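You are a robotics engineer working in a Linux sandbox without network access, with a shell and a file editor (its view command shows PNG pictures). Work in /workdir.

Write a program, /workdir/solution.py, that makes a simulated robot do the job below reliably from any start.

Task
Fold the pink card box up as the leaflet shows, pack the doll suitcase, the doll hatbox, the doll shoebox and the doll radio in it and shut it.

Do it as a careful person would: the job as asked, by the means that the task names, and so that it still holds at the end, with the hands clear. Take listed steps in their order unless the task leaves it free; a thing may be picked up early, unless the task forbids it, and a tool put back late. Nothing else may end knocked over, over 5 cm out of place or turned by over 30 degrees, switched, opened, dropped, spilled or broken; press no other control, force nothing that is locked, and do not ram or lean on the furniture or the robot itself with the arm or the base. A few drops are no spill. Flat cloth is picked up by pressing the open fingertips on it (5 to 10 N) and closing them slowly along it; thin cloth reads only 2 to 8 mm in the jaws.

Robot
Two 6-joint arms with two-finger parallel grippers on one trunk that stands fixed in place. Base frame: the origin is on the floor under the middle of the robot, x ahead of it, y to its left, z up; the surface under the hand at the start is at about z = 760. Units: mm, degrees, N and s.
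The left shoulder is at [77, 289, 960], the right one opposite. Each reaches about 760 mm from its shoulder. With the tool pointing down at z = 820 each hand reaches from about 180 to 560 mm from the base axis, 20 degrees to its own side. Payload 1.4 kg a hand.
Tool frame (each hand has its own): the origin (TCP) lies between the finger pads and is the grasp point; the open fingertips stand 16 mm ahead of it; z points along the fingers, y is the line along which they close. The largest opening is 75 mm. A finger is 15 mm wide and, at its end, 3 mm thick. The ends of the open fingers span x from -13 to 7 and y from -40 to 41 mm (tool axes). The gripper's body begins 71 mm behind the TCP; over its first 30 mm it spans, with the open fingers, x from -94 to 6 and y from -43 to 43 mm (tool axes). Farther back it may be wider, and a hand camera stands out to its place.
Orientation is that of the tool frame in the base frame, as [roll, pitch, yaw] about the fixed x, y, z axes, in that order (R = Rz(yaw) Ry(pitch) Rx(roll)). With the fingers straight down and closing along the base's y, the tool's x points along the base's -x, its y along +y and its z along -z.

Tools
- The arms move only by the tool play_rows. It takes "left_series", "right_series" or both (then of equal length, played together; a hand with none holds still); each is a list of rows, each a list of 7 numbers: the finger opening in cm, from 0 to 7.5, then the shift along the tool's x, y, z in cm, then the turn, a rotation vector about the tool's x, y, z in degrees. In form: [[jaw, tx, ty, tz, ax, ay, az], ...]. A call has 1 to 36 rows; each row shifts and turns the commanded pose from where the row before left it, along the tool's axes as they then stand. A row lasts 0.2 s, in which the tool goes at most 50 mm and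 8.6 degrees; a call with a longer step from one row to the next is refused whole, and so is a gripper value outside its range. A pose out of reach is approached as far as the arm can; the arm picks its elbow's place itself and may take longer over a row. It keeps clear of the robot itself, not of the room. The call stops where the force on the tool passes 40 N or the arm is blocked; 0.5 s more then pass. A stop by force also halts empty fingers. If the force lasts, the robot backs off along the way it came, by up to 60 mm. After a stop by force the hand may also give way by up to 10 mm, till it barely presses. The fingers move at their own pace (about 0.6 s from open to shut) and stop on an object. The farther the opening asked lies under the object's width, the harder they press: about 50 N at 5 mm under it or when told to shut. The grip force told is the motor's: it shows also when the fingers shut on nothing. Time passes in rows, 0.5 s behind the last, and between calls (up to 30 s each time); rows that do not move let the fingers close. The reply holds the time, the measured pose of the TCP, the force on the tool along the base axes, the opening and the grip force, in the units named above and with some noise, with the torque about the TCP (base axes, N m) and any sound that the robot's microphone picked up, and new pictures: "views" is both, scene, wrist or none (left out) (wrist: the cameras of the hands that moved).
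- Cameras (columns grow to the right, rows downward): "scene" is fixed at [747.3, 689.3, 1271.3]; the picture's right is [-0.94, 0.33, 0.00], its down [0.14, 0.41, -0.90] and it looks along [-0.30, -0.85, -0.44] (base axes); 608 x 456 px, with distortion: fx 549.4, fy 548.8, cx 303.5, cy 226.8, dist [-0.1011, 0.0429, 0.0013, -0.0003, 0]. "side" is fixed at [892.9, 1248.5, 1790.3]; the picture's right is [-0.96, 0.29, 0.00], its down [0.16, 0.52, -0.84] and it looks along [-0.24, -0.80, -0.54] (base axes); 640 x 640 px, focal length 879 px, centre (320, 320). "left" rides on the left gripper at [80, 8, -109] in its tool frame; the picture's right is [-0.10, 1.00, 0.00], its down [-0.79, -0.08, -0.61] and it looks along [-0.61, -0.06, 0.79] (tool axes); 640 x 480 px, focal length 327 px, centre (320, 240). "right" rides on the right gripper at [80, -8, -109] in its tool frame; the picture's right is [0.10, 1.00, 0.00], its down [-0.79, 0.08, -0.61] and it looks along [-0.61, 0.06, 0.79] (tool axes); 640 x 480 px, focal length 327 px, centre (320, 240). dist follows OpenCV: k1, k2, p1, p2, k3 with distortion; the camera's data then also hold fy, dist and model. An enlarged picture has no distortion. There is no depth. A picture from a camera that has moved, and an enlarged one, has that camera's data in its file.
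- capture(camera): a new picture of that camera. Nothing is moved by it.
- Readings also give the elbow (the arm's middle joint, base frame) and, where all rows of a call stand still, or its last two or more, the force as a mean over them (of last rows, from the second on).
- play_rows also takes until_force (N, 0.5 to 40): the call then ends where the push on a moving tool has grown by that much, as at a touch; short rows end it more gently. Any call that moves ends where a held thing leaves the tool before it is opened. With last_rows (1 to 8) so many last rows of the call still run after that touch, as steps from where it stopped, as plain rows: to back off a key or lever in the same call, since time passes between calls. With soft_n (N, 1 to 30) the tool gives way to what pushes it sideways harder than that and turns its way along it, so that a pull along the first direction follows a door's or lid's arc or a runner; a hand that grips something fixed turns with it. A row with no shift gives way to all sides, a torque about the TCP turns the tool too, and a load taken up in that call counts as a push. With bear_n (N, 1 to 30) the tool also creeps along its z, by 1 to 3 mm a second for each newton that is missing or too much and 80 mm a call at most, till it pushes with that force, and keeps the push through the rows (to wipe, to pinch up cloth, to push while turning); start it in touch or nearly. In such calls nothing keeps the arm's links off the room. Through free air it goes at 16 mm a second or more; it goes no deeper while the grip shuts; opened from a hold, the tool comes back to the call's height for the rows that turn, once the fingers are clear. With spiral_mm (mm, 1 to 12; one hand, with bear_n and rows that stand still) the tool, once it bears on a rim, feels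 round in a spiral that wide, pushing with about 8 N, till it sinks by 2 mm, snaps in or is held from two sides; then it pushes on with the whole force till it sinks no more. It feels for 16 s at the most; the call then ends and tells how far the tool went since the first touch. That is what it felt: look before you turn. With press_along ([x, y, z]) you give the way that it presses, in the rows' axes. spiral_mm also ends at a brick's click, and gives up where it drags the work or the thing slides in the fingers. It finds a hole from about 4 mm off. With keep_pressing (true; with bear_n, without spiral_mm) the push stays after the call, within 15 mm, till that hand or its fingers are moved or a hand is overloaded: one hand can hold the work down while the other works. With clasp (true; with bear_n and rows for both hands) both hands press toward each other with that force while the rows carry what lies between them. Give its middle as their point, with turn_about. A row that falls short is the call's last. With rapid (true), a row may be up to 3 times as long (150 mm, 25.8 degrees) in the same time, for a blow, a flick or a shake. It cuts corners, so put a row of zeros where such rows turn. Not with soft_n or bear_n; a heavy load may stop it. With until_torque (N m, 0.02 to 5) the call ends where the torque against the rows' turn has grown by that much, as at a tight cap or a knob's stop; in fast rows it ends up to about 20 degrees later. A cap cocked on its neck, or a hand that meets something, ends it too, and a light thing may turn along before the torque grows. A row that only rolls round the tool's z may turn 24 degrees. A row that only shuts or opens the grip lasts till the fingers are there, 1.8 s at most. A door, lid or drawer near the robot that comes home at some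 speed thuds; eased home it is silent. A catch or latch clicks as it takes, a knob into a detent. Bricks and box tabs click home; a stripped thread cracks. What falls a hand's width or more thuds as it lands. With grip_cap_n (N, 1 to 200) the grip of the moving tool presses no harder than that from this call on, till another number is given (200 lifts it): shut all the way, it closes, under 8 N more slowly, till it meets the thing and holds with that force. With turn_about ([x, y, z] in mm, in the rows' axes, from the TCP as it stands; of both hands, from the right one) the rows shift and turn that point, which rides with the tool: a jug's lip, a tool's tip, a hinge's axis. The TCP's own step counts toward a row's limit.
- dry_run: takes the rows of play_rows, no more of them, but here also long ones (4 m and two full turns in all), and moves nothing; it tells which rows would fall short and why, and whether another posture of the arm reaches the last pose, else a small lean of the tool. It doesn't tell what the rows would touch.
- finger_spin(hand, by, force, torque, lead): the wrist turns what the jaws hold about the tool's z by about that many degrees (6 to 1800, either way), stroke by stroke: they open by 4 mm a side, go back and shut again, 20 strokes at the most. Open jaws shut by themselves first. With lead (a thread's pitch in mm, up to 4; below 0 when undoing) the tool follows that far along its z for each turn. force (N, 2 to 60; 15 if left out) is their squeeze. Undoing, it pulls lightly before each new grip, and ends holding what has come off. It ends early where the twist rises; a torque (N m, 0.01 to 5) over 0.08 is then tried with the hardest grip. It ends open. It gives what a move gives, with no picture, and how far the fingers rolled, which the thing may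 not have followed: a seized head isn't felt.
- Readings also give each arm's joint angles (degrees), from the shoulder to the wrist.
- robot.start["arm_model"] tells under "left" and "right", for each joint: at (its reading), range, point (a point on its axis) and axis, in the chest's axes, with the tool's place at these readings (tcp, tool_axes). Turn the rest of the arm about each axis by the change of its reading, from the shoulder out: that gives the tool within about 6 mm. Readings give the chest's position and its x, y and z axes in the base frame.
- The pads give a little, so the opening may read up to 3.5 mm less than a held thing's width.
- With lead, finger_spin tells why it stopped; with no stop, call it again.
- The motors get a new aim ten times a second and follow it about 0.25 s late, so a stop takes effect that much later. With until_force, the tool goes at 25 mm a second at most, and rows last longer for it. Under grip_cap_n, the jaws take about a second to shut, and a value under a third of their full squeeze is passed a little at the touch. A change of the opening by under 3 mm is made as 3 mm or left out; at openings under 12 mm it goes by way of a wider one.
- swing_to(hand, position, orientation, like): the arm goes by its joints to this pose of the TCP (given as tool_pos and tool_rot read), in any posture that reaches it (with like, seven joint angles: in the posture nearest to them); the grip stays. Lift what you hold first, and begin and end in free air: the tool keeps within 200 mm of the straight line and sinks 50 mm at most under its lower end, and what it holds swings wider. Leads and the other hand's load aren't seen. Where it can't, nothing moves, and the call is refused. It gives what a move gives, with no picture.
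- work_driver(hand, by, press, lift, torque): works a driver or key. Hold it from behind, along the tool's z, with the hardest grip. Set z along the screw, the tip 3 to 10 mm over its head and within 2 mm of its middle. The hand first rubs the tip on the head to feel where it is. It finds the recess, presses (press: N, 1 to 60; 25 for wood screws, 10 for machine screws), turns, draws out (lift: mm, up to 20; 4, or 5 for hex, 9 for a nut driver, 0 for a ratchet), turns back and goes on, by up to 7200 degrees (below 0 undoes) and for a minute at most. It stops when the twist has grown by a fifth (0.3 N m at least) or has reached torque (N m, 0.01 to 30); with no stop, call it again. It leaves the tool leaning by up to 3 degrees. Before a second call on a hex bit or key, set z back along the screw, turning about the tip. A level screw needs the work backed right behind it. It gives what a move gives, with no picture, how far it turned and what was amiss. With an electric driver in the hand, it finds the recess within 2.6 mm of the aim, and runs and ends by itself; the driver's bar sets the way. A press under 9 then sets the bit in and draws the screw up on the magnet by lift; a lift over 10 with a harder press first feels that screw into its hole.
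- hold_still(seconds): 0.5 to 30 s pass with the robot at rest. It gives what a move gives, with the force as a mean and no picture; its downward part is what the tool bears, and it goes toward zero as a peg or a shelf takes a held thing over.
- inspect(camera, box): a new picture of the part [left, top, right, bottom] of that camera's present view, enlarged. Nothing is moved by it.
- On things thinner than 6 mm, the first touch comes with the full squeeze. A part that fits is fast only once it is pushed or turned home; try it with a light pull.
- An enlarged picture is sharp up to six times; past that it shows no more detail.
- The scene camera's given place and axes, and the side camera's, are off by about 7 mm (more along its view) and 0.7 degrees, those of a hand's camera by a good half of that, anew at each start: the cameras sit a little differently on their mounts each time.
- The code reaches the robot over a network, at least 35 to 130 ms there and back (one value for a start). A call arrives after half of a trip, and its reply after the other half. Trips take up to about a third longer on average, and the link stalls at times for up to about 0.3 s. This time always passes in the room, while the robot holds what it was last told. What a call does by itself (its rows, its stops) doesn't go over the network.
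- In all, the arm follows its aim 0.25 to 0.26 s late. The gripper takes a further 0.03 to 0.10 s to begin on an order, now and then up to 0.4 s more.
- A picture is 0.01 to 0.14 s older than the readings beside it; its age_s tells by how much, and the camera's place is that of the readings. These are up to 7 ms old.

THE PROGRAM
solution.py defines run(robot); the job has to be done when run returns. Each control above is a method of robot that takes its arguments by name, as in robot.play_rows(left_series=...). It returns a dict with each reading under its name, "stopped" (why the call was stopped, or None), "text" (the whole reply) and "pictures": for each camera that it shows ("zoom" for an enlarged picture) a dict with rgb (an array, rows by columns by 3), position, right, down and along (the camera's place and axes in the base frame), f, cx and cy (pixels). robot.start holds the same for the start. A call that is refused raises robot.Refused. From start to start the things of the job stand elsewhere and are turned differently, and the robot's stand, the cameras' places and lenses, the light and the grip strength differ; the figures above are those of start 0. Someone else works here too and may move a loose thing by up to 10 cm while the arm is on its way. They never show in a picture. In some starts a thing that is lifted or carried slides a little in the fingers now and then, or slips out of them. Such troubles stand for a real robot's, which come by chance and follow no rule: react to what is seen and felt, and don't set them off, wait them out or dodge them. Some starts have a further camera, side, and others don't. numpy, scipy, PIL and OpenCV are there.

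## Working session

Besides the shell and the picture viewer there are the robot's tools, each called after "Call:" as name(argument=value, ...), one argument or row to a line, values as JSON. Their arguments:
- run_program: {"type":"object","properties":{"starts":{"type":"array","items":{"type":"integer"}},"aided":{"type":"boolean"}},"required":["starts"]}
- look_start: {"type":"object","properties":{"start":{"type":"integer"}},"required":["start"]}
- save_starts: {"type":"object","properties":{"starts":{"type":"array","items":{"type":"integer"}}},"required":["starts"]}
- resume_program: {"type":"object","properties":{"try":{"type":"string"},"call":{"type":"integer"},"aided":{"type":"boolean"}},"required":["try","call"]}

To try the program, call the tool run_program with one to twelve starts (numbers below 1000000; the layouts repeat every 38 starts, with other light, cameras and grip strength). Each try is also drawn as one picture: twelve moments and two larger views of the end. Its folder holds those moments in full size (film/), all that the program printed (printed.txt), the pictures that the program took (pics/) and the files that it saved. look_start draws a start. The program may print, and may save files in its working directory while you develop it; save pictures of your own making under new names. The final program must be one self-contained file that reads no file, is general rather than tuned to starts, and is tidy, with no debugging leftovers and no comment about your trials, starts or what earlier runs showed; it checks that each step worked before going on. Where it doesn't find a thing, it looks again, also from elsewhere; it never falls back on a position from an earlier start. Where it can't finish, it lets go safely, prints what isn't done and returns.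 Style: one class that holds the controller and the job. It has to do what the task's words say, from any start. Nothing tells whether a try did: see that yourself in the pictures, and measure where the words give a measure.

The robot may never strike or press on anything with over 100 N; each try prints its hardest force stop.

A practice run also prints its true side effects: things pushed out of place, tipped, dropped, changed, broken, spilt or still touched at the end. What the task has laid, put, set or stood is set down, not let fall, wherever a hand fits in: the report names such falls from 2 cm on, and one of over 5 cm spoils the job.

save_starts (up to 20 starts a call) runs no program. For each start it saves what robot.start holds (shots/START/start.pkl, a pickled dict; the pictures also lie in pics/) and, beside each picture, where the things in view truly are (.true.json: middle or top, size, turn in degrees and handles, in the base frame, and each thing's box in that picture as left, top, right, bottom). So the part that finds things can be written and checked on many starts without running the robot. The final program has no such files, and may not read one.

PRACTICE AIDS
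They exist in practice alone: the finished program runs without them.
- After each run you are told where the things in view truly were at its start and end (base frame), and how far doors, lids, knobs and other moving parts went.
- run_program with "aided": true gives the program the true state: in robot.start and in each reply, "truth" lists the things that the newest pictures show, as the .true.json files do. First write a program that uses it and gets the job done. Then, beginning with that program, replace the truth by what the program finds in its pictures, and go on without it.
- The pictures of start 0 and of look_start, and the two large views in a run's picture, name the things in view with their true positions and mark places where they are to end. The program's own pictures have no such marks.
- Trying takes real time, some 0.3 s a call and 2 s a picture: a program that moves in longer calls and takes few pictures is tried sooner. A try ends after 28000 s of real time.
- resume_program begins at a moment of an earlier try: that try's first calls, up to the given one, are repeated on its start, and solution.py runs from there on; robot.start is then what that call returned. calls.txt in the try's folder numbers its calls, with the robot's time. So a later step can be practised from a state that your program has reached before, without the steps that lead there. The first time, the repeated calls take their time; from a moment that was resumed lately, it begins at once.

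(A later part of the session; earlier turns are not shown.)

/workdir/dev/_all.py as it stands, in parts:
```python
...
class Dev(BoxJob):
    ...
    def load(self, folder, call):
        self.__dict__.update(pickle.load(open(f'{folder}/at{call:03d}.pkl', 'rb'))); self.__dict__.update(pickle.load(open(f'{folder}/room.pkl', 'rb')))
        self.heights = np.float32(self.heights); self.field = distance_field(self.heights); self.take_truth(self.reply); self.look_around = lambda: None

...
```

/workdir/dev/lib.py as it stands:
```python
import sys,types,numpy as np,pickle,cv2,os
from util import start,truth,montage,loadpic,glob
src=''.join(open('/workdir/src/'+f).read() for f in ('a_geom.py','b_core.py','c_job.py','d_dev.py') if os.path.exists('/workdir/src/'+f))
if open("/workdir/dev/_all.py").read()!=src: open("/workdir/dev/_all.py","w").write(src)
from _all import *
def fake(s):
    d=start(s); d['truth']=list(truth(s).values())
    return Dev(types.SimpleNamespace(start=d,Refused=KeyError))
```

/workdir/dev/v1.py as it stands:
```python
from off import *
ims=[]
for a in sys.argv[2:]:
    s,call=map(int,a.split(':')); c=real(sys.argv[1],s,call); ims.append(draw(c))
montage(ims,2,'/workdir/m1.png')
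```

```bash
cd /workdir/dev; cat off.py; cat ../src/d_dev.py
```

```text
"""offline dry run: ideal robot, no physics"""
from lib import *
import _all,sys,time,inspect,traceback
class Ideal:
    Refused=KeyError
    def __init__(s,st):
        s.start=st; s.q={h:np.array(st[h+'_joint angles'])[[0,1,3,4,5,6]] for h in SIDE}; s.w={h:75. for h in SIDE}; s.n=0; s.t=0; s.held={h:0 for h in SIDE}
    def dry_run(s,**k): return {"text":"every row is in reach"}
    def play_rows(s,left_series=None,right_series=None,**k):
        r={'stopped':None,'text':''}; s.n+=1; s.t+=.6+.2*len(left_series or right_series)
        for h,rows in (('left',left_series),('right',right_series)):
            for row in rows or []:
                if row[0]*10>s.held[h]: s.held[h]=0
                s.w[h]=max(row[0]*10,s.held[h])
            s.q[h]=s.c.pending.get(h,s.c.goal[h])
            r[h+'_joint angles']=np.insert(s.q[h],2,0); r[h+'_grip_width']=s.w[h]; r[h+'_contact_force']=[0,0,0]
        return r
class Off(BoxJob):
    verbose=True
    def __init__(c,s):
        d=start(s); r=Ideal(d); super().__init__(r); r.c=c; c.s=s; c.log=[]
        t=truth(s)['pink card box']; c.x[BOX]=[*t['centre'][:2],t['yaw']]
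        h,c.table,c.items=pickle.load(open(f'/workdir/dev/real/{s}.pkl' if os.path.exists(f'/workdir/dev/real/{s}.pkl') else f'/workdir/dev/maps/{s}.pkl','rb')); c.field=distance_field(h); c.h=c.heights=h; c.home=np.mean([p[:2] for p in c.items.values()],0)
        c.t0=time.time()
    def say(c,*a):
        c.log.append(' '.join(map(str,a)))
        if c.verbose: print(*a,flush=True)
    def trace(c,*a):
        if a[0]=='STEP': c.step=a[1]
    def look_around(c):
        for h in SIDE: c.goal[h]=PARK; c.aim[h]=forward(h,PARK); c.robot.q[h]=PARK
        c.reply=c.robot.play_rows(left_series=[[7.5,0,0,0,0,0,0]])
    def look(c,**e):
        c.x[CREASES]=c.angles(**e); c.robot.t+=1
        if e: c.say(f'  {c.step}', 'ok', c.last, f't={c.robot.t:.0f} real {time.time()-c.t0:.0f}')
        if 'inner' in e: c.clicks=2
        if c.clicks>1: c.x[CREASES]=c.angles(**SEATED)
    def update(c,*a): return 1,[]
    def snapshots(c): return []
    def lid_seen(c): return 84 if inspect.stack()[1].function=='shut_lid' else 64
    def choose(c,moves):
        r=super().choose(moves); c.last=r[0]; return r
    def spot(c,*a,**k): return True
    pending={}
    def play(c,hand,goals,*a):
        c.pending={hand:np.reshape(goals,(-1,6))[-1]}; super().play(hand,goals,*a); c.pending={}
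    def clamp(c,hand,jaw,force=200):
        f=inspect.stack()[1].frame.f_locals
        if jaw==0 and hasattr(f.get('move'),'width'): c.robot.held[hand]=f['move'].width
        return super().clamp(hand,jaw,force)
    def rake(c,moves):
        m=moves[0]; p=c.items[m.item].copy(); super().rake(moves); c.items[m.item]=p+np.r_[m.way,0]; c.say('  rake ok',m.item,c.last)
    def carry(c,moves):
        super().carry(moves); c.say('  carried',moves[0].item,c.last, f't={c.robot.t:.0f} real {time.time()-c.t0:.0f}')
    def slide(c,poses,tilt):
        c.say("  slide from",c.x[BOX],"to",poses[-1],"tilt",tilt,'in',len(poses),f'real {time.time()-c.t0:.0f}'); super().slide(poses,tilt)
    def advance(c,groups):
        try: super().advance(groups)
        except Trouble as e: c.say('  TROUBLE',[s.name for s in groups[0]],e); c.nt=getattr(c,'nt',0)+1
        if getattr(c,'nt',0)>2: raise GivenUp('too many troubles')
def setang(c,**k): c.x[CREASES]=c.angles(**k)
def why(c):
    """print why variants fail"""
    def options(hand, move, count):
        r=BoxJob.options(c,hand,move,count)
        q,room=c.joints(hand,move.places,move.axes); ok=np.nonzero(room.min(1)>5)[0][:60]
        print('  opt',hand,len(r[0]),'reach',(room.min(1)>5).sum(),'/',len(room), 'best',r[2][:1])
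        if len(r[0])<12 and len(ok):
            for k,(jaw,shape) in enumerate(zip(move.jaws,move.shapes)):
                g=c.gaps(hand,q[ok,k],jaw,shape,skip=('arm',*move.skip))
                bad={n:(round(float(v.max()),1),round(float((v>(-3 if n in move.touch else 1.5)).mean()),2)) for n,v in g.items() if (v>(-3 if n in move.touch else 1.5)).mean()<.5}
                if bad: print('     key',k,bad)
        elif len(ok)==0: print('     room per key',room.max(0).round(0))
        return r
    c.options=options
def draw(c,extra=()):
    im=cv2.applyColorMap(np.uint8(np.clip(c.h/330,0,1)*255),cv2.COLORMAP_TURBO)[...,::-1].copy(); im[c.table>0]=90; im[:36,73:247]//=2
    im=cv2.resize(im,None,fx=3,fy=3,interpolation=cv2.INTER_NEAREST)
    px=lambda p:np.int32(((p[...,:2]-CORNER[:2])/CELL*3+1)[...,::-1])
    for pose,col in [(c.x[BOX],(255,150,170)),*[(e,(0,255,0)) for e in extra]]:
        fr=c.shape()
        for k,n in enumerate(NAMES):
            o=PANELS[n][3]@fr[0][k][:,:2].T+fr[1][k]; cv2.polylines(im,[px(in_room(np.array([pose]),o)[0])],True,col,1)
    for n,p in c.items.items(): cv2.polylines(im,[px(item_points(n,p))],True,(255,255,0),1)
    for h in SIDE: cv2.circle(im,px(arm_foot(h)).tolist(),5,(255,0,0),-1)
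    im=im[570:0:-1,780:90:-1].copy(); cv2.putText(im,str(c.s),(2,22),0,.8,(255,255,255)); return im
def real(run,s,call):
    '''an ideal robot in the state that a real run had'''
    f=glob.glob(f'/workdir/runs/{run}*_start{s}')[0]; c=Off(s%38)
    c.__dict__.update(pickle.load(open(f'{f}/at{call:03d}.pkl','rb'))); c.__dict__.update(pickle.load(open(f'{f}/room.pkl','rb'))); c.h=c.heights=np.float32(c.heights); c.field=distance_field(c.h)
    c.robot.q=dict(c.goal); c.robot.w=dict(c.jaw); c.look_around=lambda:None
    c.reply=c.robot.play_rows(left_series=[[c.jaw['left']/10,0,0,0,0,0,0]]); return c
def whyway(c):
    def bring(ends,margin=10):
        try: return BoxJob.bring(c,ends,margin)
        except Trouble:
            for h,(q,j) in ends.items():
                for tag,qq,jj in (('start',c.reading(h),c.jaw[h]),('end',q,j)):
                    g=c.gaps(h,qq,max(j,c.jaw[h])); print('   way',h,tag,qq.round(),{k:round(float(v)) for k,v in g.items() if v<15})
            raise
    c.bring=bring
if __name__=='__main__':
    for s in map(int,sys.argv[1:]):
        c=Off(s); print('== layout',s,c.x[BOX],flush=True)
        try: c.work()
        except Exception: print(traceback.format_exc()[-1200:])
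        pickle.dump((c.x,c.items,c.log),open(f'/tmp/off{s}.pkl','wb'))


import pickle, time, os, inspect, traceback
np.set_printoptions(precision=1, suppress=True, linewidth=220)
TRUE = {'front': 'front wall', 'top': 'wall top', 'inner': 'inner wall', 'back': 'back wall', 'lid': 'lid', 'flap': 'lid flap',
        'sideR': 'right side', 'sideL': 'left side', 'earR': 'right front ear', 'earL': 'left front ear',
        'rearR': 'right back ear', 'rearL': 'left back ear', 'wingR': 'right lid wing', 'wingL': 'left lid wing'}
T0 = time.time()


def slim(p):
    return {k: (cv2.imencode('.png', v)[1] if k == 'rgb' else v) for k, v in p.items() if k != 'image'}


class Spy:
    def __init__(self, robot, job):
        self.robot, self.job, self.start, self.Refused = robot, job, robot.start, robot.Refused

    def __getattr__(self, name):
        def call(**k):
            r = getattr(self.robot, name)(**k); j = self.job
            j.calls += 1
            if name != 'dry_run': j.take_truth(r)
            if name == 'play_rows':
                ex = [l for l in r['text'].split('\n') if l and not l.startswith(('t:', 'left_', 'right_', 'chest', 'stops so far')) and 'joints allow' not in l]
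                if ex: j.say('   !!', j.calls, [e[:130] for e in ex], loud=False)
            return r
        return call


class Dev(BoxJob):
    record, quiet = True, True

    def __init__(self, robot):
        self.tr, self.calls, self.looks, self.shown = {}, 0, 0, {}
        super().__init__(Spy(robot, self))
        self.take_truth(robot.start)

    def say(self, *a, loud=False):
        with open('log.txt', 'a') as f: print(*a, file=f)
        if loud or not self.quiet: print(*a)

    def trace(self, *a):
        self.say('     ', *a)

    def take_truth(self, reply):
        self.fresh = {t['name'].replace('pink card box', '').strip(): t for t in reply.get('truth', [])}
        self.tr.update(self.fresh)

    def ta(self):
        out = []
        for n, m in TRUE.items():
            if m in self.tr and abs(self.tr[m]['now'] - self.shown.get(n, 0)) > .9:
                self.shown[n] = self.tr[m]['now']; out.append(f"{n}={self.shown[n]:.0f}")
        if '' in self.tr and abs(self.tb() - self.shown.get('box', 0)).max() > 1.5:
            self.shown['box'] = self.tb(); out.append(f'box {self.tb()}')
        return ' '.join(out)

    def tb(self):
        t = self.tr['']; return np.array([*t['centre'][:2], t['yaw']])

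    def true_angles(self):
        return np.array([self.tr[TRUE[n]]['now'] if TRUE.get(n) in self.tr else self.angle(n) for n in NAMES])

    def status(self, hand, tag='', tip=(0, 0, 15)):
        p, R = self.tool(hand); g, G = self.tool(hand, self.goal[hand])
        F = self.box_frame()[0].T @ np.array(self.reply[hand + '_contact_force'])
        self.say(f'{self.calls:3d} {tag} tip', p + R @ tip, 'err', p + R @ tip - g - G @ tip, 'F', F, 'w', self.opening(hand), self.ta(), f"t={self.reply['t']:.0f}/{time.time() - T0:.0f}")

    def follow(self, hand, places, axes=None, jaws=None, forces=0., tip=(0, 0, 15), step=4):
        who = inspect.stack()[1].function
        try: super().follow(hand, places, axes, jaws, forces, tip, step)
        finally: self.status(hand, hand[0] + ' ' + who, tip)

    def choose(self, moves):
        t = time.time(); r = super().choose(moves); h, m, q, hold = r
        if inspect.stack()[1].function != 'can':
            self.say('   chose', h, 'q', q[1], f'lean {acos(-m.axes[1][2, 2]):.0f}', 'at', m.places[1], 'hold', hold and (hold.places[1], round(acos(-hold.axes[1][2, 2]))), f'{time.time() - t:.0f}s')
        return r

    def update(self, pictures, names, others):
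        self.looks += 1
        if self.record:
            pickle.dump(dict(x=self.x, P=self.P, names=names, others=others, items=self.items, clicks=self.clicks, bent=self.bent, pics=[slim(p) for p in pictures], true=self.true_angles(), tb=self.tb() if '' in self.tr else None, white=self.white,
                             who=[f.function for f in inspect.stack()[2:4]], calls=self.calls), open(f'look{self.looks:03d}.pkl', 'wb'))
        if not hasattr(self, 'tb0') and '' in self.tr: self.tb0 = self.x[BOX] - self.tb()
        quality, doubtful = super().update(pictures, names, others)
        wrong = [f'{n}:{a:.0f}/{b:.0f}' for n, a, b in zip(NAMES, self.angles(), self.true_angles()) if abs(a - b) > 4 or n in names]
        self.say(f'   look {self.looks} n{len(pictures)} q{100 * quality:.0f}', doubtful or '', 'off', (self.x[BOX] - self.tb() - self.tb0 + 180) % 360 - 180 if '' in self.tr else self.x[BOX], *wrong, self.ta())
        return quality, doubtful

    def fit_item(self, name, views, pose, reach=45):
        ok = super().fit_item(name, views, pose, reach); t = self.tr.get('doll ' + name)
        if t and name in self.items and self.table is not None:
            self.say('   item', name, ok, self.items[name], 'off', self.items[name][:2] - t['centre'][:2], round((self.items[name][2] - t['yaw'] + 90) % 180 - 90), 'z', t['centre'][2], 'tilt', t.get('tilt'))
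            if self.record and len(views) == 1: pickle.dump(dict(x=self.x, P=self.P, pics=[slim(views[0].picture)], white=self.white, name=name, pose=pose, t=t, items=self.items), open(f'spot{self.calls:03d}.pkl', 'wb'))
        return ok

    def settle(self, poses, pictures):
        if self.record:
            pickle.dump(dict(x=self.x, P=self.P, poses=poses, white=self.white, tb=self.tb() if '' in self.tr else None), open('survey.pkl', 'wb'))
            for k, p in enumerate(pictures): pickle.dump(slim(p), open(f'sv{k:02d}.pkl', 'wb'))
        ok = super().settle(poses, pictures)
        if '' in self.tr: self.say('   settled off', ok, (self.x[BOX] - self.tb() + 180) % 360 - 180)
        return ok

    def slide(self, poses, tilt):
        self.say('   slide from', self.x[BOX], 'to', poses[-1], 'tilt', tilt, 'in', len(poses)); super().slide(poses, tilt)

    def advance(self, groups):
        self.save(f'at{self.calls:03d}.pkl')
        if self.reply['t'] > 2900: raise GivenUp('DEV TIME')
        self.say(f'ADVANCE call {self.calls}', [s.name for s in groups[0]])
        try: super().advance(groups)
        except Trouble as e: self.say('TROUBLE', e); raise

    def save(self, name):
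        if not self.record: return
        keep = {k: getattr(self, k) for k in ('x', 'P', 'aim', 'goal', 'jaw', 'items', 'calls', 'tr', 'force', 'hold', 'tb0', 'white', 'clicks', 'looks', 'fallen', 'bent', 'home') if hasattr(self, k)}
        pickle.dump(keep, open(name, 'wb'))
        if not os.path.exists('room.pkl'):
            pickle.dump(dict(heights=np.float16(self.heights), table=np.float32(self.table), fixed={n: slim(p) | dict(rgb=np.zeros(p['rgb'].shape[:2] + (0,))) for n, p in self.fixed.items()}), open('room.pkl', 'wb'))

    def vantage(self, names, pictures):
        self.say('   vantage', names); return super().vantage(names, pictures)

    def load(self, folder, call):
        self.__dict__.update(pickle.load(open(f'{folder}/at{call:03d}.pkl', 'rb'))); self.__dict__.update(pickle.load(open(f'{folder}/room.pkl', 'rb')))
        self.heights = np.float32(self.heights); self.field = distance_field(self.heights); self.take_truth(self.reply); self.look_around = lambda: None

    def go(self):
        try: self.work()
        except Exception: print(traceback.format_exc()[-900:])
        print(f"t={self.reply['t']:.0f} real {time.time() - T0:.0f} cpu {time.process_time():.0f}")
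```

```bash
cd /workdir/runs; ls 083_start71/at*.pkl | sed 's/.*at//; s/.pkl//' | sort -n | tr '\n' ' '; echo; head -30 083_start71/log.txt | cut -c1-220; ls 083_start71/film; cat 083_start71/printed.txt | tail -30 | cut -c1-250
```

```text
173 204 238 267 299 342 375 405 432 462 487 519 580 610 639 673 702 760 790 837 903 931 959 983 1010 1049 1090 1135 1175 
      settle [(4728, array([344.1, -99.8, 198.2]), 'ssllllllrrrrrrrl'), (0, array([ 371.5, -212.2,   19.5]), '')]
   settled off True [4.1 1.2 0.2]
      calibrated left 191
      calibrated left 208
      calibrated left 213
      calibrated left 221
      calibrated right 217
      calibrated right 170
      calibrated right 208
      calibrated right 0
ADVANCE call 173 ['sideL ajar', 'sideR ajar']
      STEP sideL ajar
   chose right q [24.2 58.  65.6 63.5 85.9 97. ] lean 7 at [-121.5   -2.9   18.8] hold (array([ 27.8, -21.4,  18.7]), 24) 1s
   look 1 n4 q51  off [ 0.3 -0.6  0. ] box [ 340. -101. -162.]
183 l lead tip [ 22.7 -24.5  10.8] err [ 1.4 -2.4 -1.2] F [-0.6  0.3  1.7] w 0.0  t=281/402
      miss [-1.4  2.4  1.2]
185 l lead tip [ 21.  -23.1  10.9] err [ 0.7 -2.9 -2.1] F [ 0.6 -2.6  0.5] w 0.0  t=282/403
      miss [0.4 1.  1.1]
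187 l pin tip [ 22.8 -33.5  -9.6] err [  2.2 -14.  -12.5] F [ 6.   1.6 28.7] w 0.0  t=285/406
189 r lift_edge tip [-149.1    3.8    1.6] err [0.5 2.3 2.6] F [-3.9  0.8  7.1] w 60.0  t=287/409
191 r lift_edge tip [-137.7    4.     0.1] err [11.3  0.2 -1.5] F [-12.7  -1.5   4.7] w 61.2  t=288/411
193 r lift_edge tip [-137.6    3.5   11.5] err [-0.9 -0.5  1.4] F [-9.5 -0.  -1. ] w 61.2 sideL=12 t=291/415
195 r lift_edge tip [-136.1    3.5   14.7] err [-1.6 -0.5 -2.6] F [-12.6   1.1  -1.7] w 61.2 sideL=16 t=292/417
197 r lift_edge tip [-133.6    3.4   23.7] err [-2.3 -0.6 -0.5] F [-13.6  -0.9   1.6] w 61.2 sideL=27 t=294/420
199 r lift_edge tip [-129.1    4.2   29.5] err [-2.1  0.2 -0.9] F [-12.   -0.4   2.6] w 61.2 sideL=36 t=295/422
201 r lift_edge tip [-154.6    1.9   52.7] err [-1.   0.4  2.7] F [ 2.7  0.1 -0.1] w 60.0 sideL=13 t=298/425
   look 2 n3 q47  off [ 0.  -0.8 -0. ] sideL:13/13 
ADVANCE call 204 ['sideL', 'sideR ajar']
      STEP sideL
   chose right q [23.  59.2 64.  65.  82.5 95.9] lean 9 at [-121.9   -2.7   19.7] hold (array([ 27.8, -21.4,  18.7]), 24) 1s
00_0s.png
01_52s.png
02_93s.png
03_179s.png
04_255s.png
05_410s.png
06_566s.png
07_829s.png
08_973s.png
09_1209s.png
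10_1423s.png
11_1710s.png
the box is folded, packed and shut
t=1710 real 2415 cpu 301
```

```bash
cd /workdir/dev; python v1.py 083 71:837 71:959 125:362 125:1091 2>&1 | tail -3; cat tie.py | head -30; python - <<'E'
import json,glob
for s in (33,11):
    for f in glob.glob(f'/workdir/shots/{s}/pics/*scene*.true.json')+glob.glob(f'/workdir/shots/{s}/pics/*side*.true.json'):
        d=json.load(open(f))
        d=d if isinstance(d,list) else d.get('things',d)
        print(s,[(t['name'],t.get('centre'),t.get('size'),t.get('yaw')) for t in d if 'pink card box ' not in t['name']]); break
E
```

```text
from lib import *
import sys
for f in sorted(sum((glob.glob(f'/workdir/runs/{r}*_start*') for r in sys.argv[1:]),[])):
    last=None; o=[]; first=None
    for a in sorted(glob.glob(f+'/at*.pkl'),key=lambda a:int(a.split('at')[-1][:-4])):
        d=pickle.load(open(a,'rb')); tr=d['tr']
        ties={n:t for n,t in tr.items() if 'tie' in n}
        if first is None and '' in tr: first=tr['']
        for n,t in ties.items():
            p=np.r_[t['centre'],t['yaw']]
            if last is None or abs(p-last).max()>4:
                o.append(f"{a.split('/')[-1][:-4]} {p.round()}"+(f" box {((p[:3]-first['centre'])@about(Z,first['yaw'])).round()}" if last is None else ''))
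                last=p
    print(f.split('/')[-1],*o)
print(sorted(set(n for n in tr if n not in TRUE.values())))
33 [('pink card box', [340.0, -101.0, 761.0], [193.0, 143.0, 3.0], -162.0), ('doll suitcase', [494.0, 196.0, 773.0], [60.0, 48.0, 18.0], -100.0), ('doll hatbox', [475.0, 107.0, 773.0], [44.0, 44.0, 18.0], -104.0), ('doll shoebox', [577.0, 175.0, 773.0], [50.0, 30.0, 18.0], -111.0), ('doll radio', [554.0, 86.0, 772.0], [52.0, 30.0, 17.0], -98.0)]
11 [('pink card box', [263.0, -173.0, 761.0], [193.0, 143.0, 3.0], -161.0), ('doll suitcase', [465.0, 8.0, 773.0], [60.0, 48.0, 18.0], 46.0), ('doll hatbox', [531.0, 72.0, 773.0], [44.0, 44.0, 18.0], 42.0), ('doll shoebox', [407.0, 71.0, 773.0], [50.0, 30.0, 18.0], 35.0), ('doll radio', [476.0, 133.0, 772.0], [52.0, 30.0, 17.0], 48.0), ('twist tie', [474.0, -173.0, 764.0], [48.0, 38.0, 8.0], -135.0)]
```

View /workdir/m1.png

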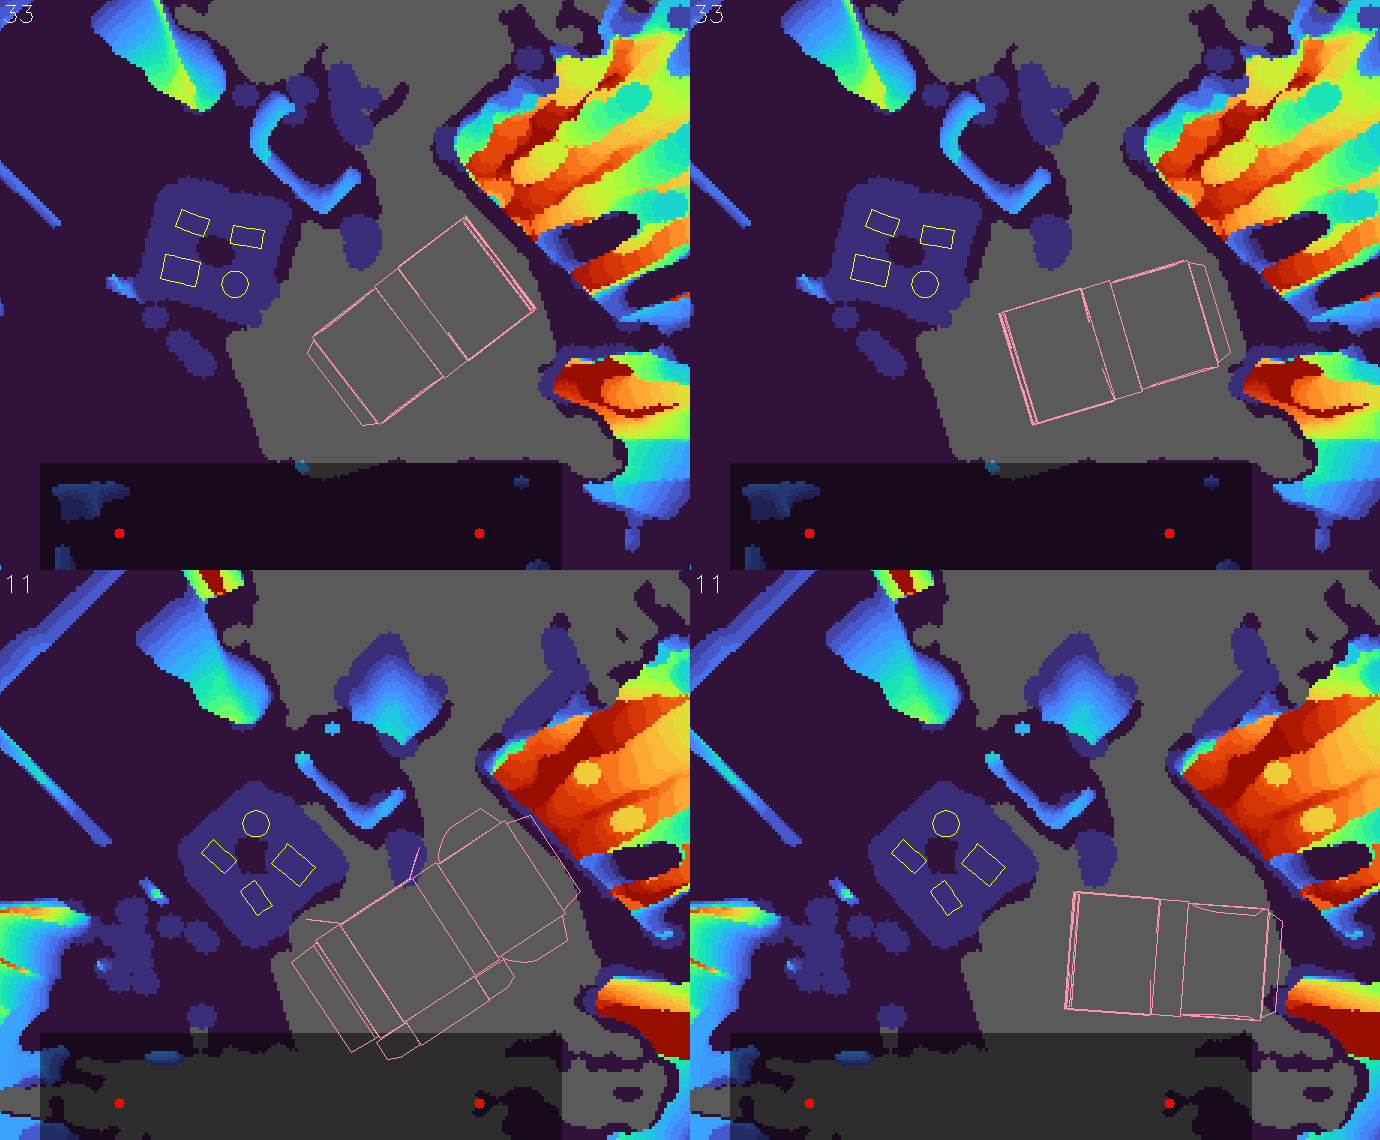

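View /workdir/runs/083_start71/film.png

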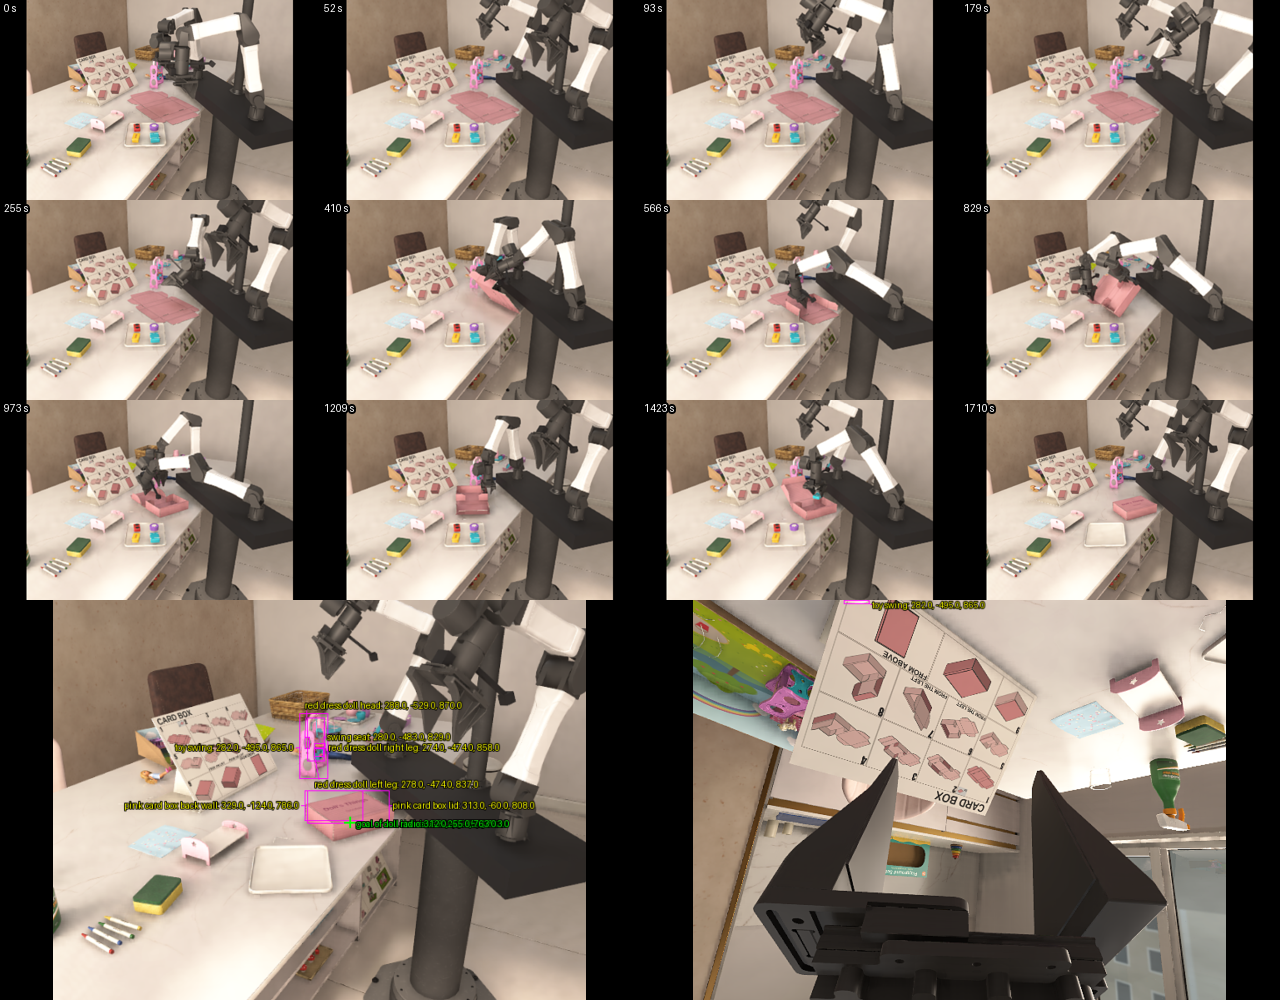

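```bash
cd /workdir/dev; python tie.py 083 2>&1 | cut -c1-700
```

```text
083_start125 at174 [ 474. -173.  764. -135.] box [-199.   70.    3.] at278 [ 493. -148.  764. -160.] at306 [ 488. -166.  764. -152.] at332 [ 486. -200.  764. -152.] at388 [ 506. -173.  764. -154.] at414 [ 484. -226.  764.  -95.] at482 [ 482. -231.  764. -100.]
083_start60 at179 [ 686. -103.  764. -135.] box [-202.  189.    3.]
083_start65 at166 [608. -37. 764. -90.] box [-185.  112.    3.]
083_start67 at170 [608. -37. 764. -90.] box [-185.   82.    3.]
083_start68 at175 [ 651. -138.  764. -135.] box [-142.  152.    3.] at518 [ 652. -131.  764. -135.]
083_start69 at173 [ 616. -103.  764. -135.] box [-178.  198.    3.]
083_start70 at170 [ 616.  -32.  764. -135.] box [-171.  161.    3.]
083_start71 at173 [ 545. -103.  764. -135.] box [-194.   65.    3.] at837 [ 512.   -6.  764. -144.]
083_start72 at167 [ 616.  -32.  764. -135.] box [-190.  157.    3.]
083_start74 at175 [558.  13. 764. -90.] box [-178.  200.    3.]
083_start75 at170 [ 545. -103.  764. -135.] box [-185.  109.    3.]
['', 'card box leaflet', 'doll bed', 'doll hatbox', 'doll radio', 'doll shoebox', 'doll suitcase', 'inside', 'red dress doll', 'red dress doll head', 'red dress doll left arm', 'red dress doll left leg', 'red dress doll right arm', 'red dress doll right leg', 'small white tray', 'sponge', 'swing seat', 'toy swing', 'twist tie']
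```

```bash
cd /workdir/src; sed -n 250,560p c_job.py
```

```text
        if move.squash:
            self.follow(hand, move.places[2:11], jaws=move.jaws[2:11], forces=forces[:9], tip=tip, step=3)
            with suppress(Stopped):
                self.squash(hand, move)
        else:
            self.follow(hand, move.places[2:6], jaws=move.jaws[2:6], forces=forces[:4], tip=tip, step=3)
            self.lead(hand, move.places[6:], .7 * forces[4:], tip, move.jaws[6:])
        clear = move.places[8] + move.back * move.out
        self.follow(hand, [*move.places[:7:-1], clear, clear + 30 * Z], move.axes[1], tip=tip, step=7)
        self.look(**{move.name: 90 if move.squash else 55})

    def lead(self, hand, places, forces, tip, jaws=None, offset=0):
        """Leads the tool through places against a load that is only roughly known. Gives the offset that it took."""
        axes = self.tool(hand, self.goal[hand])[1]
        for k, (place, force) in enumerate(zip(places, forces)):
            for _ in range(3):
                self.follow(hand, place + offset, jaws=None if jaws is None else jaws[k], forces=force, tip=tip, step=3)
                miss = place + axes @ tip - self.point(hand, tip)
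                self.trace('miss', miss)
                offset = offset + .8 * np.clip(miss, -10, 10)
                if np.linalg.norm(miss) < (3 if k == len(places) - 1 else 8):
                    break
        return offset

    def grip(self, name, shapes, slant=55, opening=36, pivot=False, count=2500, **more):
        """A move in which the fingers come over a wall's edge, take it by its faces and go with it through these shapes.
        With pivot, the wall may do some of its turning between the pads."""
        (ends, inward), k, side = GRIPS[name], NUMBER[name], self.random.choice([-1., 1.], count)
        slants, share = self.random.uniform(-slant, slant, count), self.random.random(count)
        y, z = np.outer(side, Z), apply(about(Z, slants), inward)
        axes, shapes = np.stack([np.cross(y, z), y, z], -1), [self.shape()] * 2 + shapes
        turns, shifts = np.array([s[0][k] for s in shapes]), np.array([s[1][k] for s in shapes])
        places = (ends[0] + np.outer(share, np.subtract(ends[1], ends[0])))[:, None] - np.eye(len(shapes))[0, :, None] * 45 * z[:, None]
        slip = pivot * self.random.random(count)
        swings = turn(np.multiply.outer(-slip, turn_of(turns @ turns[0].T))) @ turns if pivot else turns
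        return SimpleNamespace(places=apply(turns, places) + shifts, axes=swings @ axes[:, None], shapes=shapes,
                               jaws=[opening] * 2 + [3] * (len(shapes) - 2), merit=-.06 * abs(slants) - 2 * abs(share - .5) - 3 * slip,
                               touch=(), skip=(name, 'top', 'inner', 'earL', 'earR') if name == 'front' else (name,), **more)

    def take(self, hand, move, force=200):
        self.follow(hand, move.places[1], move.axes[1], step=7)
        return self.clamp(hand, 0, force)

    def let_go(self, hand, opening=36, way=45):
        place, axes = self.tool(hand, self.goal[hand])
        self.clamp(hand, opening)
        self.follow(hand, place - way * axes[:, 2], step=8)

    def ajar_moves(self, name, tries):
        """Moves that bend a crease of flat card: the rest of the blank is tipped up by a wall that stands while
        the panel is held down, or a fingertip lifts the panel's edge."""
        (region, walls), top, moves = TIPPING[name], min(46 + 6 * tries, 64), []
        shapes = [self.shape(name, **{name: a}) for a in np.linspace(0, top, 5)[1:]]
        for move in [self.grip(wall, shapes, 45) for wall in walls if self.angle(wall) > 70]:
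            lever = np.linalg.norm(move.places[:, 3] - move.places[:, 2], axis=1) / np.radians(top / 4)
            moves.append(varied(move, name=name, region=region, press=-22 * Z, action=self.tip, lever=lever,
                                merit=move.merit - .15 * np.maximum(min(100, lever.max()) - lever, 0)))
        if name in STROKES and (name.startswith('side') or tries > 1):
            move = self.edge_stroke(name, 45)
            push = -min(3 + .3 * tries, 3.6) * TORQUE / move.length * move.out
            moves.append(varied(move, action=self.lift_edge, merit=move.merit - 12, loads={1: push, -1: push}, press=-.5 * push - 31 * Z))
        return moves

    def tip(self, hand, move):
        self.take(hand, move)
        self.follow(hand, move.places[2:], move.axes[2:], forces=(.5 + TORQUE / move.lever) * unit(np.diff(move.places[1:], axis=0)), step=6)
        self.follow(hand, move.places[-2:0:-1], move.axes[-2:0:-1], step=8)
        self.let_go(hand)
        self.unpin()

    def set_ajar(self, moves, _):
        """Bends a panel's crease so far that it stays off the table."""
        hand, move = self.arrange(moves)
        move.action(hand, move)
        self.look(**{move.name: 10})

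    def touching(self, name, spots, shapes, axes, side=0):
        """Where a fingertip is when its finger just touches a panel's outer face, over these spots of the panel and
        in these shapes, and the points of the panel that it touches. Side names the finger, or is 0 for both."""
        balls, k = hand_balls(0), NUMBER[name]
        finger = balls[(balls[:, 3] == 0) & (balls[:, 2] > -46), :3] - TIP
        mine = np.outer(np.broadcast_to(side, len(axes)), finger[:, 1]) >= 0
        axes, tips, contacts = np.broadcast_to(axes, (len(axes), len(shapes), 3, 3)), [], []
        for i, ((x, y, gap), (turns, shifts)) in enumerate(zip(spots, shapes)):
            flat = finger @ np.swapaxes(axes[:, i], 1, 2) @ turns[k] + [x, y, 0]
            first = np.where((outside(name, flat) < 0) & mine, flat[..., 2], -99).argmax(1)
            contacts.append(flat[np.arange(len(flat)), first])
            tips.append(turns[k] @ [x, y, 0] + shifts[k] - np.outer(contacts[-1][:, 2] + gap, turns[k][:, 2]))
        return np.stack(tips, 1), np.stack(contacts, 1)

    def ear_move(self, name):
        """A move that swings an ear in and pinches it on its side. Unless the other ear props the side, it is
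        pushed near its foot, or the side would tip in and the ear's corner catch on the floor."""
        (sx, sy), wall, start = np.sign(PANELS[name][3][0]), PANELS[name][0], min(self.angle(name), 70)
        propped = max(self.angle(ear + name[-1]) for ear in ('ear', 'rear') if ear != name[:-1]) > 70
        angles = np.r_[start, start, [a for a in (-20, 5, 30, 55, 80, 105, 130, 155, 180) if a > start + 5]]
        heights = np.interp(angles, [80, 130], [28 if propped else 18, 33])
        spots = np.c_[sx * (96.5 + heights), sy * np.interp(angles, [55, 130], [112, 104]), np.r_[12, 12, 0 * angles[3:], -6]]
        shapes = [self.shape(**{name: a, wall: np.interp(a, [30, 105], [88, 92])}) for a in angles]
        axes, side, merit = self.upright(-sx * X, (0, 0), 45, 2000)
        twist = self.random.uniform(-1, 1, (len(axes), 3)) * [20, 25, 50] * self.random.random((len(axes), 1))
        axes = turn(twist[:, None] * np.interp(angles, [30, 105], [1, 0])[:, None]) @ axes[:, None]
        tips, contacts = self.touching(name, spots, shapes, axes, side)
        high, far = (abs(contacts[..., :2]) - [96.5, 68.3]).T
        tipping = (high / np.maximum(far, 1))[(angles > 0) & (angles < 100)].mean(0)
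        merit = .6 * merit - (4 if propped else 20) * tipping - .02 * np.linalg.norm(twist, axis=1)
        jaws = np.clip(98 - sx * tips[..., 0] + np.interp(angles, [30, 55, 80, 180], [-50, -20, 12, -4]), 0, 75)
        places = tips - apply(axes, finger_tip(side[:, None], jaws))
        places[:, 0] += (68 - heights[0]) * Z
        forces = 2 * np.c_[-sx * cos(angles), -sy * sin(angles), 0 * angles] * (angles < 170)[:, None]
        return SimpleNamespace(places=places, axes=axes, openings=jaws, jaws=np.median(jaws, 0), shapes=shapes, merit=merit,
                               touch=(wall,), skip=(name,), forces=forces, name=name, propped=propped,
                               region=np.add(((-70, -75), (70, 75)), (0, 25 * sy)).tolist(), press=-20 * Z)

    def fold_ear(self, moves, _):
        """Folds an ear so far that it springs back to square."""
        hand, move = self.arrange(moves)
        self.follow(hand, move.places[1], move.axes[1], move.openings[1], step=9)
        self.follow(hand, move.places[2:], move.axes[2:], move.openings[2:], move.forces[2:], step=6)
        place = move.places[-1] * [0, 1, 1] + np.sign(move.places[-1, 0]) * (89 if move.propped else 96) * X
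        self.follow(hand, [place, place + 36 * Z], jaws=12, step=6)
        self.look(**{move.name: 90})

    def steer(self, hand, move, keys):
        """Follows some of a move's poses one by one, and learns how much of its forces the card really takes."""
        forces, share = move.forces, 1
        for k in keys:
            self.follow(hand, move.places[k], move.axes[k], move.jaws[k], share * forces[k], step=5)
            (place, axes), (goal, goal_axes) = self.tool(hand), self.tool(hand, self.goal[hand])
            aside, aside_axes = self.tool(hand, self.goal[hand] + self.push(hand, self.goal[hand], forces[k]))
            ahead, given = (forces[k] @ (p + a @ TIP - goal - goal_axes @ TIP) for p, a in ((place, axes), (aside, aside_axes)))
            share = np.clip(share - .8 * ahead / given, .5, 1.7)
            self.trace('share', share)

    def roll_move(self):
        """A move in which one fingertip stands the front wall up and rolls its top and the inner wall over the
        ears, while the other finger comes down outside the front wall. A wall that has been rolled before is
        stood up by the outer finger. A key holds the inner fingertip's y and z, the opening, the lean, three creases
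        and the force along y and z."""
        axes, side, merit = self.upright(-Y, (-3, 3), 25)
        keys, bends = [], (self.angle('top'), self.angle('inner'))
        curl, steep = sum(bends), np.interp(sum(bends), [55, 100], [40, 20])
        slope = np.array([cos(steep), sin(steep)])
        for a in np.linspace(min(self.angle('front') + .5 * curl * (curl < 30), 50), 88, 6):
            force = np.interp(a, [15, 45], [5.5, 2]), np.interp(a, [15, 45, 88], [1.5, .6, 0])
            if curl < 30:
                keys.append((-75.5 - 101.4 * cos(a), max(101.4 * sin(a) - np.interp(a, [40, 88], [13, 22]), 2), 0, 12, a, 0, 0, *force))
            elif curl < 55:
                keys.append((*self.on_panel('inner', -152, 2, front=a)[1:], 0, 12, a, *bends, *force))
            else:
                keys.append((*75 * slope + [-73 - 52 * cos(a), 48 * sin(a) - 5], 75, steep, a, *bends, 4, 0))
        for least, room, lean in ((25, -20, 14), (45, 0, 16), (65, 15, 18), (85, 18, 20), (105, 12, 20), (118, 2, 14)):
            a = np.clip(curl, least, 118)
            top = min(a - 12, 90)
            _, y, z = self.on_panel('inner', -154.4, 2 * (a < 90), front=90, top=top, inner=a - top)
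            keys.append((y, z, max(y + 73 + room, 0) / cos(lean), lean, 90, top, a - top, 5 * max(cos(a), 0), -np.interp(a, [85, 118], [5.5, 8]) * sin(a)))
            if curl >= 55 and least < 80:
                keys[-1] = (*52 * slope + [-73, 44], 52, steep, 90, *bends, 4, 0)
        y, z, *rest = keys[0]
        keys = np.array([(y - 14, z + 35 + 15 * (curl > 30), *rest), (y - 14, z, *rest), *keys, (-39, 22, 34, 4, 90, 90, 48, 2, -8),
                         (-39, 5, 34, 0, 90, 90, 56, 2, -7), (-39, 75, 34, 0, 90, 90, 90, 0, 0)])
        axes = about(X, keys[:, 3]) @ axes[:, None]
        tips = foremost(axes[:, -1], -Z)[:, None] - np.multiply.outer(np.outer(side, keys[:, 2] / 2), Y)
        shift = self.random.uniform(-45, 45, len(axes))
        places = np.c_[0 * keys[:, 0], keys[:, :2]] + np.outer(shift, X)[:, None] - apply(axes, tips)
        return SimpleNamespace(places=places, axes=axes, jaws=keys[:, 2], merit=1.5 * merit - .05 * abs(shift), touch=('table',),
                               shapes=[self.shape(front=a, top=b, inner=c) for a, b, c in keys[:, 4:7]], skip=('front', 'top', 'inner'),
                               forces=np.c_[0 * keys[:, 0], keys[:, 7:]], seat=places[:, -1] - [0, 11.5, 75], loads={12: -8 * Z, -2: -25 * Z},
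                               region=((-70, 25 if curl >= 55 else 5), (70, 60)), press=-22 * Z)

    def roll_front(self, moves, _):
        """Rolls the front wall over the ears and seats its tabs."""
        hand, move = self.arrange(moves)
        if hasattr(move, 'forces'):
            self.follow(hand, move.places[1], move.axes[1], step=7)
            self.follow(hand, move.places[2:8], move.axes[2:8], move.jaws[2:8], move.forces[2:8], step=6)
            self.x[CREASES] = self.angles(front=85)
            self.update(self.snapshots(), ['front'], [])
            if self.angle('front') < 55:
                raise Trouble("the front wall didn't come up")
            self.steer(hand, move, range(8, 13))
            self.follow(hand, move.places[13:16], move.axes[13:16], move.jaws[13:16], move.forces[13:16])
        self.seat_tabs(hand, move.seat)

    def seat_tabs(self, hand, seat):
        """Pinches the inner wall against the front wall and draws it down with a light grip, until its tabs click.
        At the seat the fingertips would stand on the table between the two."""
        for height in (14, 8, 18, 12):
            self.follow(hand, seat + [0, 8, height])
            self.trace('pinch', self.clamp(hand, 0))
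            if self.opening(hand) < 11.3:
                break
            self.clamp(hand, self.opening(hand) + 18)
        for grip in (12, 12, 15, 10):
            if self.clicks > 1 or not 6 < self.clamp(hand, 0) < 13:
                break
            self.clamp(hand, 0, grip)
            with suppress(Stopped):
                self.follow(hand, [self.stay(hand)] * 3, forces=np.outer([-8, -16, -25], Z))
            self.follow(hand, self.stay(hand))
            if self.clicks < 2:
                self.clamp(hand, 15)
                self.lead(hand, [seat + 20 * Z], [0 * Z], TIP)
        self.clamp(hand, self.opening(hand) + 19)
        self.follow(hand, seat + [[0, 2, 16], [0, 0, 70]], step=6)
        self.look(front=55, top=55, inner=62)

    def tab_move(self):
        """A move in which the fingers come down on both sides of the rolled front wall."""
        axes, _, merit = self.upright(-Y, (-3, 3), 30)
        shift = self.random.uniform(-40, 40, len(axes))
        seats = np.outer(shift, X) - 67.5 * Y - apply(axes, foremost(axes, -Z))
        return SimpleNamespace(places=seats[:, None] + [[0, 8, 80], [0, 8, 6]], axes=axes[:, None], jaws=[36, 36], shapes=[self.shape()] * 2,
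                               seat=seats, loads={1: -23 * Z}, merit=merit - .05 * abs(shift), touch=('base',), skip=('front', 'top', 'inner', 'earL', 'earR'))

    @staticmethod
    def prods(axes, direction, least, best):
        """Those of some tool axes in which the shut fingers' tip goes ahead in a level direction, with the tip, the lean
        of the fingers' leading face and a merit."""
        balls, tips = hand_balls(0), foremost(axes, unit(direction - .5 * Z))
        finger = np.float32(balls[(balls[:, 3] == 0) & (balls[:, 2] < -10), :3])
        behind, above = (np.float32(way) @ finger.T - np.float32(way * tips).sum(1)[:, None] for way in (-direction @ axes, Z @ axes))
        lean = atan2(behind, above).min(1)
        good = (lean > least) & (above.min(1) > 0)
        return axes[good], tips[good], lean[good], -.08 * abs(lean[good] - best) - .06 * acos(-axes[good, 2, 2])

    def back_moves(self, top=88):
        """Moves that lift the lid by a wing, in line with the back wall."""
        backs, lids = np.linspace(self.angle('back'), top, 7)[1:], [self.angle('lid') / 2 + 3] + [6] * 5
        shapes = [self.shape(back=a, lid=b) for a, b in zip(backs, lids)]
        return [self.grip(name, shapes, 50, pivot=True, region=MIDDLE, press=-16 * Z) for name in ('wingL', 'wingR')]

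    def break_back(self, moves, _):
        """Lifts the lid and lets it come back, so that it stays ajar."""
        hand, move = self.arrange(moves)
        self.take(hand, move, 12)
        self.follow(hand, move.places[2:], move.axes[2:], forces=[1.7 * turns[NUMBER['lid']][:, 2] for turns, _ in move.shapes[2:]], step=7)
        self.follow(hand, move.places[-2:3:-1], move.axes[-2:3:-1], step=8)
        self.let_go(hand)
        self.look(back=28, lid=2)

    def on_panel(self, name, y, gap=0., **creases):
        """A point over the middle of a panel's outer face, after changes of the creases."""
        turns, shifts = self.shape(**creases)
        return turns[NUMBER[name]] @ [0, y, -gap] + shifts[NUMBER[name]]

    def lid_move(self):
        """A move in which the shut fingertips go under the lid's end and lead it over. Then they open and stand on it.
        The rear one presses the box down at the lid's crease, and the hand turns about that to shut the lid."""
        slopes, backs, rest = np.array([AJAR, AJAR, 82, 95]), np.linspace(self.angle('back'), 88, 5), self.angle('lid')
        axes = about(X, AJAR - 90) @ about(Z, self.random.uniform(-40, 40, 2500)) @ self.upright(Y, (0, 0), 40, 2500)[0]
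        axes, tips, lean, merit = self.prods(axes, -Y, 4, 20)
        back, lid, inward = np.array([(backs[0], rest, 22)] * 3 + [(a, max(rest, 10), 24) for a in backs[1:]] +
                                     [(90, max(rest, b), c) for b, c in ((27, 32), (40, 45), (52, 58))], float).T
        total = back + lid
        along, normal = np.c_[0 * back, cos(total), sin(total)], np.c_[0 * back, -sin(total), cos(total)]
        corner = 71.5 * Y + 1.5 * Z + 48 * np.c_[0 * back, cos(back), sin(back)] + 135.5 * along - 3.5 * normal
        corner[:2] += [(16 + 40 * max(cos(total[0] + self.angle('flap')), 0)) * Y + 15 * Z, 14 * Y]
        slope, shift = np.minimum(lean[:, None], 90 - total), self.random.uniform(-25, 25, len(axes))
        places = corner - inward[:, None] * np.stack([0 * slope, sin(slope), cos(slope)], -1) - apply(axes, tips)[:, None]
        forces = (normal + np.outer(np.clip(total - 110, 0, 15) / -30, [1, 1, 1]) * along) * (TORQUE / (135 - inward))[:, None]
        sole, stride = foremost(axes, -about(X, AJAR - 90) @ Z), np.outer(38 * np.sign(axes[:, 1, 1]), Y)
        turned = about(X, slopes - AJAR) @ axes[:, None]
        spots = np.array([self.on_panel('lid', 129.5, gap, back=89, lid=a) for a, gap in zip(slopes, (5, 0, 0, 0))])
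        stances = spots + (2 * apply(axes, stride) * X)[:, None] - apply(turned, (sole + stride)[:, None])
        return SimpleNamespace(places=np.concatenate([places, stances], 1) + np.outer(shift, X)[:, None], tip=tips, heel=sole + stride, toe=sole - stride,
                               axes=np.concatenate([axes[:, None].repeat(len(back), 1), turned], 1), jaws=np.r_[0 * back, [74] * 4],
                               shapes=[self.shape(back=a, lid=b) for a, b in zip([*back, 89, 89, 89, 89], [*lid, AJAR - 4, *slopes[1:]])],
                               merit=merit - .04 * abs(shift), touch=('lid', 'flap', 'back'), skip=(), region=RIM, press=3 * Y - 16 * Z,
                               forces=forces, release=len(back) + 2, loads={-2: -20 * Z}, sequel=self.tuck_move(AJAR))

    def tuck_move(self, lid):
        """A move in which the upright fingers' face carries the flap's edge over the front wall."""
        axes, tips, lean, merit = (part[:2500] for part in self.prods(self.leans(58, 20000), Y, 2, 9))
        rest = min(self.angle('flap'), 75)
        flaps = np.r_[rest, rest, np.linspace(rest, 113, 5)]
        shapes = [self.shape(back=89, lid=lid, flap=a) for a in flaps]
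        edges = np.array([self.on_panel('flap', 293.5, back=89, lid=lid, flap=a) for a in flaps])
        edges[:2] += [-30 * Y + 15 * Z, -14 * Y]
        depths, shift = np.minimum(edges[:, 2] - 58, 21), self.random.uniform(-40, 40, len(axes))
        places = edges + (np.outer(shift, X) - apply(axes, tips))[:, None] + depths[:, None] * (np.outer(np.tan(np.radians(lean)), Y) - Z)[:, None]
        turns, bending = np.array([turns[NUMBER['flap']] for turns, _ in shapes]), TORQUE / 40 * np.sqrt((flaps - rest) / (113 - rest))
        forces = bending[:, None] * turns[:, :, 2] - (2 + bending * np.interp(flaps, [55, 75, 90, 113], [1, .6, .2, -.2]))[:, None] * turns[:, :, 1]
        return SimpleNamespace(places=places, axes=axes[:, None], tip=tips, jaws=0 * flaps, shapes=shapes, lean=lean,
                               forces=forces * np.interp(flaps, [80, 113], [1, .7])[:, None], touch=('top', 'inner', 'lid'), skip=('flap',),
                               merit=merit - .03 * abs(shift) - .5 * np.maximum(lean - 16, 0))

    def stand(self, hand, move, key, force):
        """Takes the hand that stands on the lid to one of its poses, and gives the lid's angle that the hand shows."""
        self.follow(hand, move.places[key], move.axes[key], forces=force, tip=.7 * move.heel + .3 * move.toe, step=5)
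        _, y, z = self.point(hand, move.toe) - self.point(hand, move.heel)
        self.trace('stand', round(atan2(-y, z)), self.point(hand, move.heel), self.point(hand, move.toe))
        return atan2(-y, z)

    def step_on(self, hand, move):
        """Sets the rear finger down on the lid, close to its crease and yet safely on it. Gives the move as it had to be shifted."""
        _, along, normal = about(X, AJAR - 90).T
        spot = move.places[-3] + move.axes[-3] @ move.heel
        for _ in range(6):
            self.follow(hand, move.places[-3] - 2 * normal, move.axes[-3], forces=-2.5 * normal, tip=move.toe)
            self.x[CREASES] = self.angles(back=89, lid=self.stand(hand, move, -3, -2 * Y - 9 * Z))
            miss = (spot - self.point(hand, move.heel)) @ along
            if abs(miss) < 3:
                return move
            self.follow(hand, move.places[-4] + 5 * normal, move.axes[-4], forces=-2 * normal, tip=move.toe)
            move = varied(move, places=move.places + .9 * miss * along)
            self.follow(hand, move.places[-4] + 3 * normal, forces=-2 * normal, tip=move.toe)
        raise Trouble('the hand finds no footing on the lid')

    def lid_seen(self):
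        """The angle at which pictures show the lid, with the back wall upright."""
```

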